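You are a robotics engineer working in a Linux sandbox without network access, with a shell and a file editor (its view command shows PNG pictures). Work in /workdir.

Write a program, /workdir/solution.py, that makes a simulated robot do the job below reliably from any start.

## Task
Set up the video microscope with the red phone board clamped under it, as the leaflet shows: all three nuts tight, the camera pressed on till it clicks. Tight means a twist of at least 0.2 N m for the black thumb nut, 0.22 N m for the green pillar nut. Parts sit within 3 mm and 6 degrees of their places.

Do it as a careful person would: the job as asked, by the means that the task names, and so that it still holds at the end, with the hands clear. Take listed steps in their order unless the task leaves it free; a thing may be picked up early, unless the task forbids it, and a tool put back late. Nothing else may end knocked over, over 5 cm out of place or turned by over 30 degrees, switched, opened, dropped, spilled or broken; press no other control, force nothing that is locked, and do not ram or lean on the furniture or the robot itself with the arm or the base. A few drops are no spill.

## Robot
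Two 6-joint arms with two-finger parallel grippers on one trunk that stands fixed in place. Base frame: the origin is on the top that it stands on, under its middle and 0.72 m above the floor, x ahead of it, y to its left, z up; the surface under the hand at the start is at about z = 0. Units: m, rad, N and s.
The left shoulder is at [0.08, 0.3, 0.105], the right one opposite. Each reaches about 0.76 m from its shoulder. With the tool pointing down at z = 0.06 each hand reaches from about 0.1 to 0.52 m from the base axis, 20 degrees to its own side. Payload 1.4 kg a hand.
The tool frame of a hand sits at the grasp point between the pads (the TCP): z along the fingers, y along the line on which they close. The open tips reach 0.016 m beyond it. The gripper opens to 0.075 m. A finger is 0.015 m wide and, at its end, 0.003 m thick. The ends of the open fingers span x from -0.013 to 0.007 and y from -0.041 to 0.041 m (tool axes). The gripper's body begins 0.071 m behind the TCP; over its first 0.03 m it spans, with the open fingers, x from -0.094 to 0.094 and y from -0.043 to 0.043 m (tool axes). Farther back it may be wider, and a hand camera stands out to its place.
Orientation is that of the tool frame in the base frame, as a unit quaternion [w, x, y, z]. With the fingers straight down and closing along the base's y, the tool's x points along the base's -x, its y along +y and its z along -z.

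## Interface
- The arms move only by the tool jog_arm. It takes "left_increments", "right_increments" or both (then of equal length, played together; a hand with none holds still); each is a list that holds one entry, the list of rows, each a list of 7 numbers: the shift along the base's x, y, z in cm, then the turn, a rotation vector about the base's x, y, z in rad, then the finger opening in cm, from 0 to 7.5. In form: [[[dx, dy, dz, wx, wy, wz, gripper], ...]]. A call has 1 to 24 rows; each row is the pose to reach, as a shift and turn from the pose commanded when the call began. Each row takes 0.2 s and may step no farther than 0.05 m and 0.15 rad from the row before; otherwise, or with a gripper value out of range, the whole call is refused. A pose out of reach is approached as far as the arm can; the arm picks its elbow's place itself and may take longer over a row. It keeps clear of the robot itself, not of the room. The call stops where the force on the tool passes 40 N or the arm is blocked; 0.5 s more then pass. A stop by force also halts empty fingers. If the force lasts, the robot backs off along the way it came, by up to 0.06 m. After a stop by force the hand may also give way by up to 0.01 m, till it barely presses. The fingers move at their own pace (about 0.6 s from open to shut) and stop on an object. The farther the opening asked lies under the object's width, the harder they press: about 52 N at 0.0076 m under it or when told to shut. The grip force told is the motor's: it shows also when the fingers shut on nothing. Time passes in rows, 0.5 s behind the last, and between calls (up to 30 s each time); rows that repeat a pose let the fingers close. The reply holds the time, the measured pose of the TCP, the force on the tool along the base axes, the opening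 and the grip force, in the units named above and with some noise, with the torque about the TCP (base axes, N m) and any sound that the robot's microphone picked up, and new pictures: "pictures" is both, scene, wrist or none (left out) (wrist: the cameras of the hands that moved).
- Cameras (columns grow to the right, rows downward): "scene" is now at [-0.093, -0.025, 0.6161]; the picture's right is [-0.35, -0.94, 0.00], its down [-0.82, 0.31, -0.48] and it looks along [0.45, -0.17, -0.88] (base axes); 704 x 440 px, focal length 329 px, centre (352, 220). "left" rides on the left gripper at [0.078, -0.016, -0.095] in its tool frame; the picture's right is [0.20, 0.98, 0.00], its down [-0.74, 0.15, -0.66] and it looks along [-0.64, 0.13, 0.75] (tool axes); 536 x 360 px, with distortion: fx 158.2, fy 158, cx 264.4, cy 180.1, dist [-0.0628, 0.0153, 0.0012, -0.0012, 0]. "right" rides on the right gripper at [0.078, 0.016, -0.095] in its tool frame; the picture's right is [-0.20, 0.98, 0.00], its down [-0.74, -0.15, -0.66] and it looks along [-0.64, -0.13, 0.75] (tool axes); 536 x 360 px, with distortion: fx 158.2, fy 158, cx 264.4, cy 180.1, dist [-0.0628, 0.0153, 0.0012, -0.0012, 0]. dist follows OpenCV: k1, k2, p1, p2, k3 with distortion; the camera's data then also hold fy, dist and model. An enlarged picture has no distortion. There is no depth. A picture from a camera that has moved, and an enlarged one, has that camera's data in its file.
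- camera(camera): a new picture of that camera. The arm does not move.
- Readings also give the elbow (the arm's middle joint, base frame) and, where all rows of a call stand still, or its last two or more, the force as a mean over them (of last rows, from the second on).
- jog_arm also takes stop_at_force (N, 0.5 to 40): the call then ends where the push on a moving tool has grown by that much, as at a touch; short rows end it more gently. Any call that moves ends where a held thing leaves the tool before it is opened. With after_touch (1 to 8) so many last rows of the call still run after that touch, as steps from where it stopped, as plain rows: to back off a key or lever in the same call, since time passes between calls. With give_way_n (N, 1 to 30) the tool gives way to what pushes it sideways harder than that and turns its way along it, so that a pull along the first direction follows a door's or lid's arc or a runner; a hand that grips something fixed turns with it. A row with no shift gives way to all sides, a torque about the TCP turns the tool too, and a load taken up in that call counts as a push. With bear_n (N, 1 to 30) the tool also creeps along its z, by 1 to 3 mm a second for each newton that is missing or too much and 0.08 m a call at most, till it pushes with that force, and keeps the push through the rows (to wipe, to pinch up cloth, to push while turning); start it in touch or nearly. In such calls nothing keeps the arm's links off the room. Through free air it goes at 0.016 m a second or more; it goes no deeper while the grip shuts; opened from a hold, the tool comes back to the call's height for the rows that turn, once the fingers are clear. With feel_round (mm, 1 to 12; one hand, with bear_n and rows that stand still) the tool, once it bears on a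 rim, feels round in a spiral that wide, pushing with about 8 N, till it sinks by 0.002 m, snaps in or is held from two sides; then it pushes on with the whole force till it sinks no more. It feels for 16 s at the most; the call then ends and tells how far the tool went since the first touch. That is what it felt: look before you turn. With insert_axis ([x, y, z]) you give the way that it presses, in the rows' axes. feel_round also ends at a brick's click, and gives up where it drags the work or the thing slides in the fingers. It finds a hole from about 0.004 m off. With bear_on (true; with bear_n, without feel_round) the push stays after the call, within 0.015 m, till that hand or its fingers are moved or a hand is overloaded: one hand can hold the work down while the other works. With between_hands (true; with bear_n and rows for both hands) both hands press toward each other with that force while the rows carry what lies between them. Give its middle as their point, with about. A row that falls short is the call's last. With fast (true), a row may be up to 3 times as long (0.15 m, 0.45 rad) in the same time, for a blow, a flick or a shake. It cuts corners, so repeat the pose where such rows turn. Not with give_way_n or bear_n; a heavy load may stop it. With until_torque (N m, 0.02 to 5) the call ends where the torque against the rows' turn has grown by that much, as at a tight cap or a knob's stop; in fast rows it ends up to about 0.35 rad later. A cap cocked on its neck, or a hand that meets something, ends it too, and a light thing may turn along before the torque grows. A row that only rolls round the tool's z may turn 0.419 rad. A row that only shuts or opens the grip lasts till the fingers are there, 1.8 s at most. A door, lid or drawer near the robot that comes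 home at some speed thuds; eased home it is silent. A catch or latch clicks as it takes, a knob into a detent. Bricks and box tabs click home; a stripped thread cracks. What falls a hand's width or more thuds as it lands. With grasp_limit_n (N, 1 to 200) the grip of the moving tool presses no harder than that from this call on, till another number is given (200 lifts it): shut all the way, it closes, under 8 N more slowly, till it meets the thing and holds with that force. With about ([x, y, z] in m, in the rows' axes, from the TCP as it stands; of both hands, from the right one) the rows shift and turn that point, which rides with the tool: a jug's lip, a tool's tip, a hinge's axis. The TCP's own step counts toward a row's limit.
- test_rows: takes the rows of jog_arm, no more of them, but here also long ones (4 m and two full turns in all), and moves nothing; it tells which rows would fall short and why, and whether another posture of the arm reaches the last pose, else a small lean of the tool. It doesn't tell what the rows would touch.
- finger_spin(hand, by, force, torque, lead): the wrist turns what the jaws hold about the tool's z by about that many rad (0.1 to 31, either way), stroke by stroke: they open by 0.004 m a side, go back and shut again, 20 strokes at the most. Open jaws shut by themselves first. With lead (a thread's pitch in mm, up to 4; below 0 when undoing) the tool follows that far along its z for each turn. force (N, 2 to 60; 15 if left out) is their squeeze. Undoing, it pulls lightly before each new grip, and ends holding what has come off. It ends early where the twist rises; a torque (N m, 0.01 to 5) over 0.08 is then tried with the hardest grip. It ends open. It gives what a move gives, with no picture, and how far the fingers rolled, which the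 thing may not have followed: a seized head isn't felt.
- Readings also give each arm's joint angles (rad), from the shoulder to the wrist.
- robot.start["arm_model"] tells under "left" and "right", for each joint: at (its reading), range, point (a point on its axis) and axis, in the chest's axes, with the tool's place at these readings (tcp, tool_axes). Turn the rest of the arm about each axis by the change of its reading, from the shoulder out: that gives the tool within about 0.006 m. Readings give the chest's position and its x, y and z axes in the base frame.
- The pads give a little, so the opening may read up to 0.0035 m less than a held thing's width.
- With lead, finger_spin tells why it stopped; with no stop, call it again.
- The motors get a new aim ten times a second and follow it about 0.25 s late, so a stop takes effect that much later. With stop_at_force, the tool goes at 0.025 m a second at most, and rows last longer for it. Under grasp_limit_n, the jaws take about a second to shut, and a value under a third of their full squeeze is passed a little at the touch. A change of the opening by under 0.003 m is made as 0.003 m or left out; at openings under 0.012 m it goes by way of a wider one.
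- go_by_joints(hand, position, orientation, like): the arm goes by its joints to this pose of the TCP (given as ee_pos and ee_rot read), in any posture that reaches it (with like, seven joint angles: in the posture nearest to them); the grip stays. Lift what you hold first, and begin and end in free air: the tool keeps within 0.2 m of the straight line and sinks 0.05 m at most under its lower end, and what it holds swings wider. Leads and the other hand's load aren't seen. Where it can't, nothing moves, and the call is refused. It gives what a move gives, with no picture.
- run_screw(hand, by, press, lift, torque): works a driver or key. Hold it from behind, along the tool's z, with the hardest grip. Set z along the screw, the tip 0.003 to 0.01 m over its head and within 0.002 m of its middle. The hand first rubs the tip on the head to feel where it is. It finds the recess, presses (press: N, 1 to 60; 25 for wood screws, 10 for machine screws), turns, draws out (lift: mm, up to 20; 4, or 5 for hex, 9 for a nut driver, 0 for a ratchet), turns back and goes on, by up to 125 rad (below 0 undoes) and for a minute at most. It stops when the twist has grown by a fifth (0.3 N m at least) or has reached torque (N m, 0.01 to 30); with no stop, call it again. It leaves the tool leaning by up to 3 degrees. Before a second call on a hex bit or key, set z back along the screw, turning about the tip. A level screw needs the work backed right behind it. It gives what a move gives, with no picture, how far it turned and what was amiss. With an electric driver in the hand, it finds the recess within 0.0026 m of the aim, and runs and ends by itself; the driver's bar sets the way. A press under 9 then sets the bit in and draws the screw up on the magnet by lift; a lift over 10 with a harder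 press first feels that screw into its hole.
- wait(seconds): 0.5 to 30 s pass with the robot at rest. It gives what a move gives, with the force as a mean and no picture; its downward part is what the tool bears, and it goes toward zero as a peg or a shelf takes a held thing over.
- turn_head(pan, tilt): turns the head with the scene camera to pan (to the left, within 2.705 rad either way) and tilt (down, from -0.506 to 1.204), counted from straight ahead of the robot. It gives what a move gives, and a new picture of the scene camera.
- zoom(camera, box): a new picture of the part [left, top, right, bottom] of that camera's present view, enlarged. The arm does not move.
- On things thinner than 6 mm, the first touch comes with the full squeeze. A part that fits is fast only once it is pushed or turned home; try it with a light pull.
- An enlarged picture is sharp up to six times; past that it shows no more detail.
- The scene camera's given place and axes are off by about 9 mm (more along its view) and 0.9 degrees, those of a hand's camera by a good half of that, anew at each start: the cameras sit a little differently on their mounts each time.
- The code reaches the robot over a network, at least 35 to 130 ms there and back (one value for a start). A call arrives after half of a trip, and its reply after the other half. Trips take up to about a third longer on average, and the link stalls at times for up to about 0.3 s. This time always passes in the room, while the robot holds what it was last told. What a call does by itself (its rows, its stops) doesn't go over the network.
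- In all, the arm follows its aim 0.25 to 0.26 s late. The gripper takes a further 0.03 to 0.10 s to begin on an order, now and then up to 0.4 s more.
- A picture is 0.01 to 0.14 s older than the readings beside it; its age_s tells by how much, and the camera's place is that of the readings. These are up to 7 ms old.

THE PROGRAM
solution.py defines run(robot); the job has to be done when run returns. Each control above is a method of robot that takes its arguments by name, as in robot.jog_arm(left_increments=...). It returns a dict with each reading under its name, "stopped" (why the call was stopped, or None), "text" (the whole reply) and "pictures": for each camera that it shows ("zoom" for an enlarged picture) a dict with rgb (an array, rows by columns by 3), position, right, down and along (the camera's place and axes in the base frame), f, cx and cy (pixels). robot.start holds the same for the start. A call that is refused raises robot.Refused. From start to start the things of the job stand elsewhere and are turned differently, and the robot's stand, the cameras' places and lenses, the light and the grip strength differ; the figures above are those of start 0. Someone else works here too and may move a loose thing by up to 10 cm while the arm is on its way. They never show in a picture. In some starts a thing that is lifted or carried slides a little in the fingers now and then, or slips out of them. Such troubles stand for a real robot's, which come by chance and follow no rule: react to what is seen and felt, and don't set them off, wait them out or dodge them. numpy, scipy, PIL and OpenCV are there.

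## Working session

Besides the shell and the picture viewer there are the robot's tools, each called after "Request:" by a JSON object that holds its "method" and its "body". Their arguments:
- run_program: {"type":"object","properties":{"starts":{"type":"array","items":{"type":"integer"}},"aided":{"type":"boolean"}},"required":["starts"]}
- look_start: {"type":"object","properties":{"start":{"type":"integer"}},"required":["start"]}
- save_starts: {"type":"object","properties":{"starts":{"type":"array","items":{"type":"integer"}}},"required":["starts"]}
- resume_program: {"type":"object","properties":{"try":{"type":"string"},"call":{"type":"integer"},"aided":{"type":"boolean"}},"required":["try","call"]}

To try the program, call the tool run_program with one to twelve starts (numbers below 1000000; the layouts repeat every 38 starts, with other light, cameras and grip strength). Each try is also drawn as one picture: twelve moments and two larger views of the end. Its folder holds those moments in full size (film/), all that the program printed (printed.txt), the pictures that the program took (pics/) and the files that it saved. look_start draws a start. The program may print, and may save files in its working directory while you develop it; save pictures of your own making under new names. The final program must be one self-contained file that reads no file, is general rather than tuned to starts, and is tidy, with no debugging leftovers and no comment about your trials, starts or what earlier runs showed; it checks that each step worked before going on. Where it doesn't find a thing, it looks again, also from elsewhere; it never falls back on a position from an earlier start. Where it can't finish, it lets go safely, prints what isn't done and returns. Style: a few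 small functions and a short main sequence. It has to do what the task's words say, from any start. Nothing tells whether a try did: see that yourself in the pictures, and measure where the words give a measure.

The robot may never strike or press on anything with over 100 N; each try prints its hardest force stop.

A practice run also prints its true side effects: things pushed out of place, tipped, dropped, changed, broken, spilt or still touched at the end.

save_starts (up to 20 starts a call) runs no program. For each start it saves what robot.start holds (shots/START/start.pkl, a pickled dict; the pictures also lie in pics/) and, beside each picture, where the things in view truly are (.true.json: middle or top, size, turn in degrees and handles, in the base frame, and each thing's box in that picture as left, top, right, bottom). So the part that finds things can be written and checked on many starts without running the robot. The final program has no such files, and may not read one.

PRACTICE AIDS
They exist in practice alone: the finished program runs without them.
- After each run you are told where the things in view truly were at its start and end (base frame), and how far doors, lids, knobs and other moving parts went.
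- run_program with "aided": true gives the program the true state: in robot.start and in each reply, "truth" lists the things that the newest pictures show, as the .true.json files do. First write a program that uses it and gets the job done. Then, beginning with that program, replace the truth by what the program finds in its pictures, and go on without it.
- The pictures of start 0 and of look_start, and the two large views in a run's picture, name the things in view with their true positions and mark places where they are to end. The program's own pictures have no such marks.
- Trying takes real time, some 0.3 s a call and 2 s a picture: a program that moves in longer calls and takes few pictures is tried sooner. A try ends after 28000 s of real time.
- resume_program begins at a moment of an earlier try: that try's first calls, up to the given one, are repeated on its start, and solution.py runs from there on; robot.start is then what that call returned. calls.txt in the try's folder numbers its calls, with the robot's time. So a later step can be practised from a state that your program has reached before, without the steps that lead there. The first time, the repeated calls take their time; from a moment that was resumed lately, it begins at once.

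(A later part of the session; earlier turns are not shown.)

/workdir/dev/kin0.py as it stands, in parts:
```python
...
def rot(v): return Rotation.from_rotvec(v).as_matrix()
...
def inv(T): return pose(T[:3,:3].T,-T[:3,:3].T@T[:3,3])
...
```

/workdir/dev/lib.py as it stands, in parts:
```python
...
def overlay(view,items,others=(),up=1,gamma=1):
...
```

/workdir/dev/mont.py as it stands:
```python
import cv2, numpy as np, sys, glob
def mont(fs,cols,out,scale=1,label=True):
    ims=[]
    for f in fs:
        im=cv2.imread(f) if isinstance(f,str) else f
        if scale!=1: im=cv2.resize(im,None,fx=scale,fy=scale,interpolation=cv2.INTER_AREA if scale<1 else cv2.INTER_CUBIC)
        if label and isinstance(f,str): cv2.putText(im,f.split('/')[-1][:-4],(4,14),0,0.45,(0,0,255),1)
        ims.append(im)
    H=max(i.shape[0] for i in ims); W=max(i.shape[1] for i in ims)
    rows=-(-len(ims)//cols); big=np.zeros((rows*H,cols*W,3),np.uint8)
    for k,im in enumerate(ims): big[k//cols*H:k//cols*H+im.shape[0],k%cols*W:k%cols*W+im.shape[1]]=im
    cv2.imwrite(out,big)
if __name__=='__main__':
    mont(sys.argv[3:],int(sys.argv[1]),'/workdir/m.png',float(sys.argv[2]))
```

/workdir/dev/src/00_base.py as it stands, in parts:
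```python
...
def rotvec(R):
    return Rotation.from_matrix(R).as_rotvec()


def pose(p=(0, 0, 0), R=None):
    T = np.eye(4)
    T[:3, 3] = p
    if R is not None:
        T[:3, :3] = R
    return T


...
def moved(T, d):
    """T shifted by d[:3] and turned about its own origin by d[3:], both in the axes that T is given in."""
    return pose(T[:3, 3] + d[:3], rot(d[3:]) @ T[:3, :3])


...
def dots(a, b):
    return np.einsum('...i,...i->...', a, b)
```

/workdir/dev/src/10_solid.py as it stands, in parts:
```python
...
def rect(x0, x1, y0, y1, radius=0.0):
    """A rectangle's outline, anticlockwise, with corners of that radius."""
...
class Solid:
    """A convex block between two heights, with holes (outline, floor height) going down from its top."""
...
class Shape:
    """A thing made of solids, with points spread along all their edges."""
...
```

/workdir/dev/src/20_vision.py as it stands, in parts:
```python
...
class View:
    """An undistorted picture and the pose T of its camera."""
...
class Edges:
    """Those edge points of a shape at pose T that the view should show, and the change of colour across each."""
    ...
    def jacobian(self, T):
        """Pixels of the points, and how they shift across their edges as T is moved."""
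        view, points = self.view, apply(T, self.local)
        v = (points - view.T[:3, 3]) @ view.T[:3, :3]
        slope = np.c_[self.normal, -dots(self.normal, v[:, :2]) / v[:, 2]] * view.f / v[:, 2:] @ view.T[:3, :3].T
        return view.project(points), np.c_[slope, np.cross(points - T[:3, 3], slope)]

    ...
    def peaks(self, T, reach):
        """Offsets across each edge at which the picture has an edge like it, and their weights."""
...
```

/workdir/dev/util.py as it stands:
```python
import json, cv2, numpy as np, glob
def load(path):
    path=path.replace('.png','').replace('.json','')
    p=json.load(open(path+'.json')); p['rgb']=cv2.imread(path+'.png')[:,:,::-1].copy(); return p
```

View /workdir/m.png

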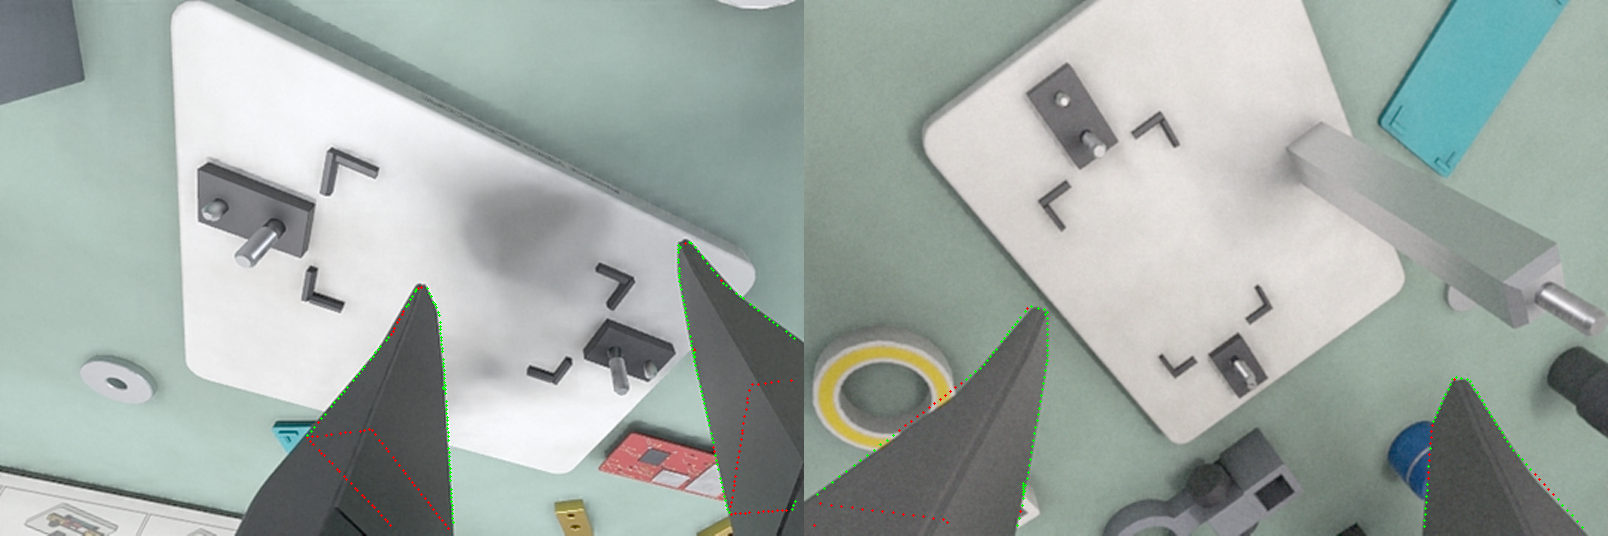

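```bash
cd /workdir; cat > dev/t_fing2.py <<'EOF'
exec(open('/workdir/dev/lib.py').read()); exec(open('/workdir/dev/shapes_par.py').read())
from scipy.optimize import least_squares
MOUNT={'right':pose((77.8,16,-95),rot(rotvec(np.array([[-0.2025,0.9793,0.0004],[-0.7384,-0.1526,-0.6569],[-0.6433,-0.133,0.754]]).T)))}
MOUNT['left']=np.diag([1,-1,1,1.])@MOUNT['right']@np.diag([-1,1,1,1.])
def fing(p,w):
    S=[]
    lv=[(-45,p['xb0'],p['i0'],p['o0']),(p['z1'],p['xb1'],p['i1'],p['o1']),(16,p['xb2'],0,p['o2'])]
    for s in (1,-1):
        r=[rect(xb,7,s*(w/2+i),s*(w/2+o)) for z,xb,i,o in lv]
        for k in range(2): S.append(Solid(r[k],lv[k][0],lv[k+1][0],(50,50,54),top=r[k+1],fillet=p['fil']))
    return Shape(S)
log=pickle.load(open('runs/009_start0/log.pkl','rb'))
D=[('right',w,View(load(f'runs/006_start0/pics/{n:03d}_zoom'))) for n,w in ((7,75),(10,40),(14,20),(17,0))]
D+=[(log[i]['hand'],75,View(log[i]['pic'])) for i in (23,24,25,26,14,15,17,19,54,62)]
par=dict(xb0=-58,i0=2.6,o0=21.5,z1=-10,xb1=-26,i1=1.0,o1=7,xb2=-4.5,o2=2.3,fil=0.8); keys=list(par); p0=np.array(list(par.values()))
x=np.r_[p0,-1,4.3,-2.6,0,0,0,3.2,0.3,3,0,0,0]; T0=pose((0,0,200)); n=len(keys)
def TT(x,h): return moved(T0,(x[n:n+6] if h=='right' else x[n+6:])*[1,1,1,1e-3,1e-3,1e-3])
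for h,w,v in D: v.T=T0@MOUNT[h]
for sig in (6,4,3,2,1.5,1.2,1,1):
    A=np.diag(1/np.r_[np.full(n-1,2.),0.3,[5,5,5,6,6,6]*2]**2); b=A@(np.r_[p0,np.zeros(12)]-x); sc=[]
    for h,w,v in D:
        p=dict(zip(keys,x)); sh=fing(p,w); T=TT(x,h); e=Edges(v,sh,T,most=600); px,off,wt=e.peaks(T,16); _,J=e.jacobian(T)
        like=wt*np.exp(-0.5*(off/sig)**2)*(e.outer&(e.local[:,2]>-44))[:,None]; share=like/(like.sum(1,keepdims=True)+0.12); sc.append(share.sum(1)[e.outer&(e.local[:,2]>-44)].mean())
        F=np.zeros((len(J),n+12)); o=n if h=='right' else n+6; F[:,o:o+6]=J*[1,1,1,1e-3,1e-3,1e-3]
        for k in range(n-1):
            q=dict(p); q[keys[k]]+=1e-4; F[:,k]=dots(J[:,:3],(fing(q,w).points-sh.points)[e.rows]/1e-4)
        A+=(F.T*share.sum(1))@F/4; b+=F.T@(share*off).sum(1)/4
    x=x+np.linalg.solve(A,b)
print(dict(zip(keys,np.round(x,2).tolist())),x[n:],np.round(sc,2),np.sqrt(np.diag(np.linalg.inv(A))))
mont([overlay(v,[(fing(dict(zip(keys,x)),w),TT(x,h))],gamma=0.6)[90:] for h,w,v in D[1:4]+D[8:11]],3,'m.png')
EOF
python3 dev/t_fing2.py
```

```text
{'xb0': -59.47, 'i0': 2.98, 'o0': 21.88, 'z1': -10.87, 'xb1': -27.84, 'i1': 0.41, 'o1': 7.84, 'xb2': -5.3, 'o2': 3.16, 'fil': 0.8} [-0.66  5.12 -2.14 -6.11  0.08  0.6   3.35  0.61  2.84  4.38 -2.02 -8.8 ] [0.87 0.88 0.85 0.06 0.87 0.87 0.87 0.83 0.83 0.87 0.88 0.87 0.82 0.88] [1.63 0.37 0.2  0.27 0.38 0.06 0.11 0.28 0.09 0.3  0.11 0.04 0.17 1.1  3.69 1.38 0.09 0.07 0.14 2.21 3.41 2.71]
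```

View /workdir/m.png

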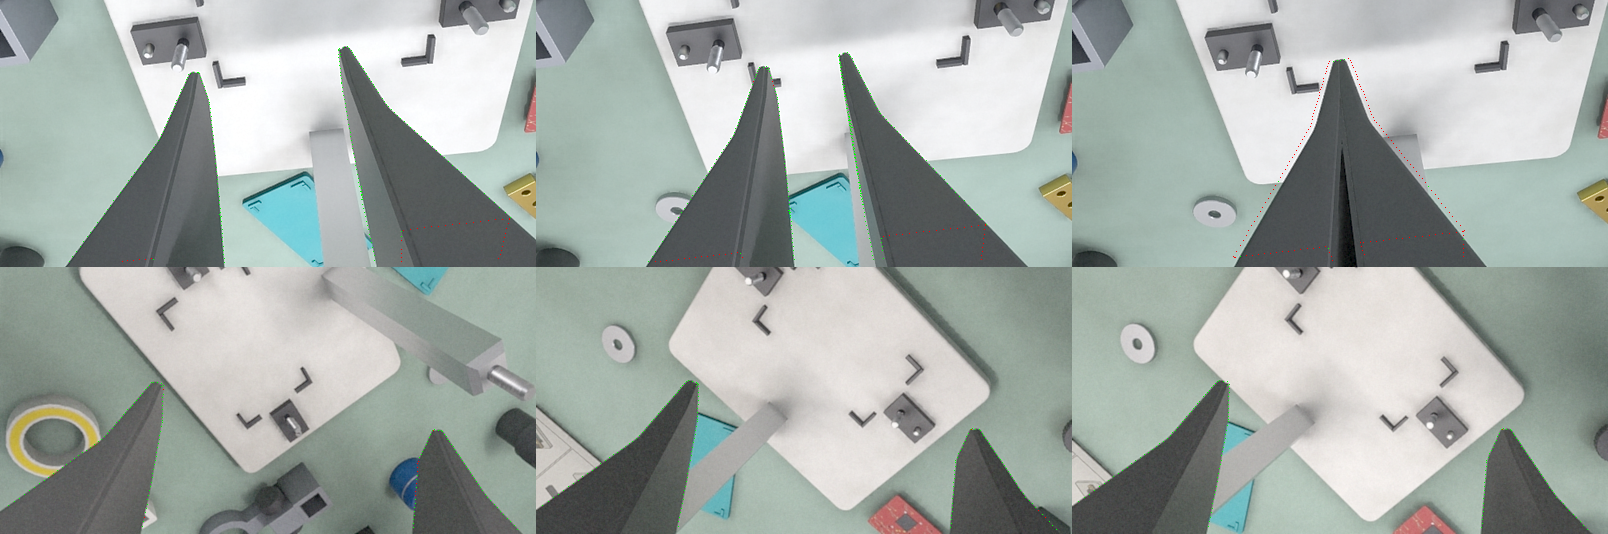

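```bash
cd /workdir && ls -la . dev dev/src runs && cat dev/src/00_base.py dev/src/10_solid.py
```

```text
.:
total 8756
drwxr-xr-x  7 agent agent    4096 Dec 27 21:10 .
drwxr-xr-x 22 root  root     4096 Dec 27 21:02 ..
drwxr-xr-x  3 agent agent    4096 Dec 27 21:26 dev
-rw-r--r--  1 agent agent 2182941 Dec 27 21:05 leaf.png
-rw-r--r--  1 agent agent 1169413 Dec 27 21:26 m.png
-rw-r--r--  1 agent agent 2163765 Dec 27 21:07 m1.png
-rw-r--r--  1 agent agent 3402502 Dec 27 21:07 m2.png
drwxr-xr-x  2 agent agent    4096 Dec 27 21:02 pics
drwxr-xr-x 10 agent agent    4096 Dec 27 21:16 runs
drwxr-xr-x 22 agent agent    4096 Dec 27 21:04 shots
-rw-r--r--  1 agent agent    7466 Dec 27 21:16 solution.py
drwxr-xr-x  3 agent agent    4096 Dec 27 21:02 start0

dev:
total 64
drwxr-xr-x 3 agent agent 4096 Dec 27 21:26 .
drwxr-xr-x 7 agent agent 4096 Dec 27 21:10 ..
-rw-r--r-- 1 agent agent 4086 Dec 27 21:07 kin0.py
-rw-r--r-- 1 agent agent 2816 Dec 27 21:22 lib.py
-rw-r--r-- 1 agent agent  773 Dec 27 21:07 mont.py
-rw-r--r-- 1 agent agent 7519 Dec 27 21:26 shapes_par.py
drwxr-xr-x 2 agent agent 4096 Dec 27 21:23 src
-rw-r--r-- 1 agent agent 5193 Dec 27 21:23 stand_fit.pkl
-rw-r--r-- 1 agent agent 1465 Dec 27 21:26 t_fing.py
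-rw-r--r-- 1 agent agent 2253 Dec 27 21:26 t_fing2.py
-rw-r--r-- 1 agent agent 1842 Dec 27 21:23 t_kin.py
-rw-r--r-- 1 agent agent 2781 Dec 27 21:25 t_parts.py
-rw-r--r-- 1 agent agent 1018 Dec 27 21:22 t_stand.py
-rw-r--r-- 1 agent agent  202 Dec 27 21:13 util.py

dev/src:
total 36
drwxr-xr-x 2 agent agent 4096 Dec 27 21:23 .
drwxr-xr-x 3 agent agent 4096 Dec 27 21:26 ..
-rw-r--r-- 1 agent agent 2095 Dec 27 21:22 00_base.py
-rw-r--r-- 1 agent agent 5741 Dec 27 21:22 10_solid.py
-rw-r--r-- 1 agent agent 8406 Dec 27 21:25 20_vision.py
-rw-r--r-- 1 agent agent 2086 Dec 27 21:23 30_kin.py

runs:
total 40
drwxr-xr-x 10 agent agent 4096 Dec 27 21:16 .
drwxr-xr-x  7 agent agent 4096 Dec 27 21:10 ..
drwxr-xr-x  4 agent agent 4096 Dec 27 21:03 001_start0
drwxr-xr-x  4 agent agent 4096 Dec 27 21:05 003_start0
drwxr-xr-x  4 agent agent 4096 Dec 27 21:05 004_start0
drwxr-xr-x  4 agent agent 4096 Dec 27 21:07 005_start0
drwxr-xr-x  4 agent agent 4096 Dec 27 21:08 006_start0
drwxr-xr-x  4 agent agent 4096 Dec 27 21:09 007_start0
drwxr-xr-x  4 agent agent 4096 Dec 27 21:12 008_start0
drwxr-xr-x  4 agent agent 4096 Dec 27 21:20 009_start0
"""Sets up the video microscope as its leaflet shows.

Every part has a small solid model. Its place is found by fitting that model's edges to enlarged pictures, both
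where it lies and in the fingers, and it is then steered onto its seat relative to the stand seen in the same view.
Lengths are in mm, angles in rad; poses are 4 x 4 matrices in the base frame.
"""
import math
from dataclasses import dataclass, field

import cv2
import numpy as np
from scipy import ndimage
from scipy.spatial.transform import Rotation

PI = math.pi
UP = np.array([0.0, 0.0, 1.0])


class Trouble(Exception):
    """A step did not work out."""


# ---------------------------------------------------------------- poses

def rx(a):
    c, s = math.cos(a), math.sin(a)
    return np.array([[1, 0, 0], [0, c, -s], [0, s, c]])


def ry(a):
    c, s = math.cos(a), math.sin(a)
    return np.array([[c, 0, s], [0, 1, 0], [-s, 0, c]])


def rz(a):
    c, s = math.cos(a), math.sin(a)
    return np.array([[c, -s, 0], [s, c, 0], [0, 0, 1]])


def rot(vector):
    return cv2.Rodrigues(np.array(vector, float))[0]


def rotvec(R):
    return Rotation.from_matrix(R).as_rotvec()


def pose(p=(0, 0, 0), R=None):
    T = np.eye(4)
    T[:3, 3] = p
    if R is not None:
        T[:3, :3] = R
    return T


def inv(T):
    return pose(-T[:3, :3].T @ T[:3, 3], T[:3, :3].T)


def apply(T, points):
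    return np.asarray(points) @ T[:3, :3].T + T[:3, 3]


def moved(T, d):
    """T shifted by d[:3] and turned about its own origin by d[3:], both in the axes that T is given in."""
    return pose(T[:3, 3] + d[:3], rot(d[3:]) @ T[:3, :3])


def gap(A, B):
    """The move that takes A to B."""
    return np.r_[B[:3, 3] - A[:3, 3], rotvec(B[:3, :3] @ A[:3, :3].T)]


def lifted(T, height):
    return pose(T[:3, 3] + UP * height, T[:3, :3])


def yaw_of(T):
    return math.atan2(T[1, 0] - T[0, 1], T[0, 0] + T[1, 1])


def norm(v):
    return float(np.linalg.norm(v))


def unit(v):
    return v / np.maximum(np.linalg.norm(v, axis=-1, keepdims=True), 1e-9)


def dots(a, b):
    return np.einsum('...i,...i->...', a, b)


# ---------------------------------------------------------------- solids

def rect(x0, x1, y0, y1, radius=0.0):
    """A rectangle's outline, anticlockwise, with corners of that radius."""
    x0, x1 = sorted((x0, x1))
    y0, y1 = sorted((y0, y1))
    arc = np.linspace(0, PI / 2, 5 if radius > 3 else 4 if radius else 1)
    corners = (x1 - radius, y1 - radius), (x0 + radius, y1 - radius), (x0 + radius, y0 + radius), (x1 - radius, y0 + radius)
    return np.array([(x + radius * math.cos(a + k * PI / 2), y + radius * math.sin(a + k * PI / 2))
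                     for k, (x, y) in enumerate(corners) for a in arc])


def square(side, radius=0.0, x=0.0):
    return rect(x - side / 2, x + side / 2, -side / 2, side / 2, radius)


def disc(radius, x=0.0, y=0.0):
    count = 16 if radius < 6 else 32
    a = np.arange(count) * 2 * PI / count
    return np.c_[np.cos(a), np.sin(a)] * radius * (1 + (PI / count) ** 2 / 3) + (x, y)


class Solid:
    """A convex block between two heights, with holes (outline, floor height) going down from its top."""

    def __init__(self, outline, z0, z1, colour, top=None, holes=(), fillet=0.0, at=None, edges=True):
        self.at = np.eye(4) if at is None else at
        self.colour, self.fillet, self.rims = np.array(colour, float), fillet, []
        self.corners, self.planes = self.block(outline, outline if top is None else top, z0, z1, 1)
        self.holes = [self.block(hole, hole, floor, z1, -1, floor <= z0)[1] for hole, floor in holes]
        self.middle = (self.corners.max(0) + self.corners.min(0)) / 2
        self.radius = np.linalg.norm(self.corners - self.middle, axis=1).max()
        if not edges:
            self.rims = []

    def block(self, lower, upper, z0, z1, sign, through=True):
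        """Corners and planes of the block (sign 1) or of a hole (-1); its edges are added to self.rims."""
        lo, hi = (apply(self.at, np.c_[outline, np.full(len(outline), z)]) for outline, z in ((lower, z0), (upper, z1)))
        lo_next, hi_next = np.roll(lo, -1, 0), np.roll(hi, -1, 0)
        sides = unit(np.cross(hi_next - lo, hi - lo_next))
        up = np.tile(self.at[:3, 2], (len(lo), 1))
        self.rims.append((hi, hi_next, up, sign * sides))
        if through:
            self.rims.append((lo, lo_next, -up, sign * sides))
        if sign > 0:
            self.rims.append((lo, hi, sides, np.roll(sides, 1, 0)))
        normals = np.r_[sides, up[:1], -up[:1]]
        extra = 0.01 * (sign < 0)
        return np.r_[lo, hi], (normals, np.r_[dots(sides, lo + hi_next) / 2, up[0] @ hi[0] + extra, extra - up[0] @ lo[0]])

    def hit(self, origin, rays):
        """Depth, surface normal and whether that is inside a hole, for rays from one origin."""
        def span(planes):
            normals, offsets = planes
            slope = rays @ normals.T
            t = (offsets - normals @ origin) / np.where(np.abs(slope) < 1e-9, 1e-9, slope)
            enter, leave = np.where(slope < 0, t, -np.inf), np.where(slope >= 0, t, np.inf)
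            return enter.max(1), leave.min(1), normals[enter.argmax(1)], normals[leave.argmin(1)]

        near, far, normal, _ = span(self.planes)
        inner = np.zeros(len(rays), bool)
        for hole in self.holes:
            enter, leave, _, wall = span(hole)
            inside = (enter <= near) & (near < leave)
            near, normal, inner = np.where(inside, leave, near), np.where(inside[:, None], -wall, normal), inner | inside
        return np.where((near < far) & (near > 0), near, np.inf), normal, inner


class Shape:
    """A thing made of solids, with points spread along all their edges."""

    def __init__(self, solids, spacing=1.2):
        self.solids = solids
        self.corners = np.concatenate([s.corners for s in solids])
        self.lo, self.hi = self.corners.min(0), self.corners.max(0)
        self.middle, self.radius = (self.lo + self.hi) / 2, norm(self.hi - self.lo) / 2
        self.centres, self.radii = np.array([s.middle for s in solids]), np.array([s.radius for s in solids])
        rims = [(*rim, np.full(len(rim[0]), s.fillet)) for s in solids for rim in s.rims]
        if rims:
            a, b, n1, n2, fillet = (np.concatenate(column) for column in zip(*rims))
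            length = np.linalg.norm(b - a, axis=1)
            count = np.clip(length / spacing + 0.637, 1, 48).astype(int)
            edge = np.repeat(np.arange(len(a)), count)
            share = (np.arange(len(edge)) - np.repeat(np.cumsum(count) - count, count) + 0.5) / count[edge]
            self.points = a[edge] + (b - a)[edge] * share[:, None]
            self.along, self.n1, self.n2 = unit(b - a)[edge], n1[edge], n2[edge]
            self.fillet, self.length = fillet[edge], (length / count)[edge]


TABLE_COLOUR = np.array([125.0, 158.0, 143.0])


def cast(scene, origin, rays):
    """Depth, rough colour and index in the scene (a list of (shape, pose); -1 is the table) that the rays meet."""
    depth, colour = np.full(len(rays), np.inf), np.tile(TABLE_COLOUR, (len(rays), 1))
    owner = np.full(len(rays), -1)
    for index, (shape, T) in enumerate(scene):
        o, d = (origin - T[:3, 3]) @ T[:3, :3], rays @ T[:3, :3]
        toward = shape.centres - o
        near = (d @ toward.T) ** 2 > dots(toward, toward) - shape.radii ** 2
        for k in np.flatnonzero(near.any(0)):
            rows = np.flatnonzero(near[:, k])
            t, normal, inner = shape.solids[k].hit(o, d[rows])
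            first = t < depth[rows]
            shade = (0.58 + 0.42 * (normal[first] @ T[2, :3])) * np.where(inner[first], 0.6, 1)
            rows = rows[first]
            depth[rows], colour[rows], owner[rows] = t[first], shape.solids[k].colour * shade[:, None], index
    return depth, colour, owner
```

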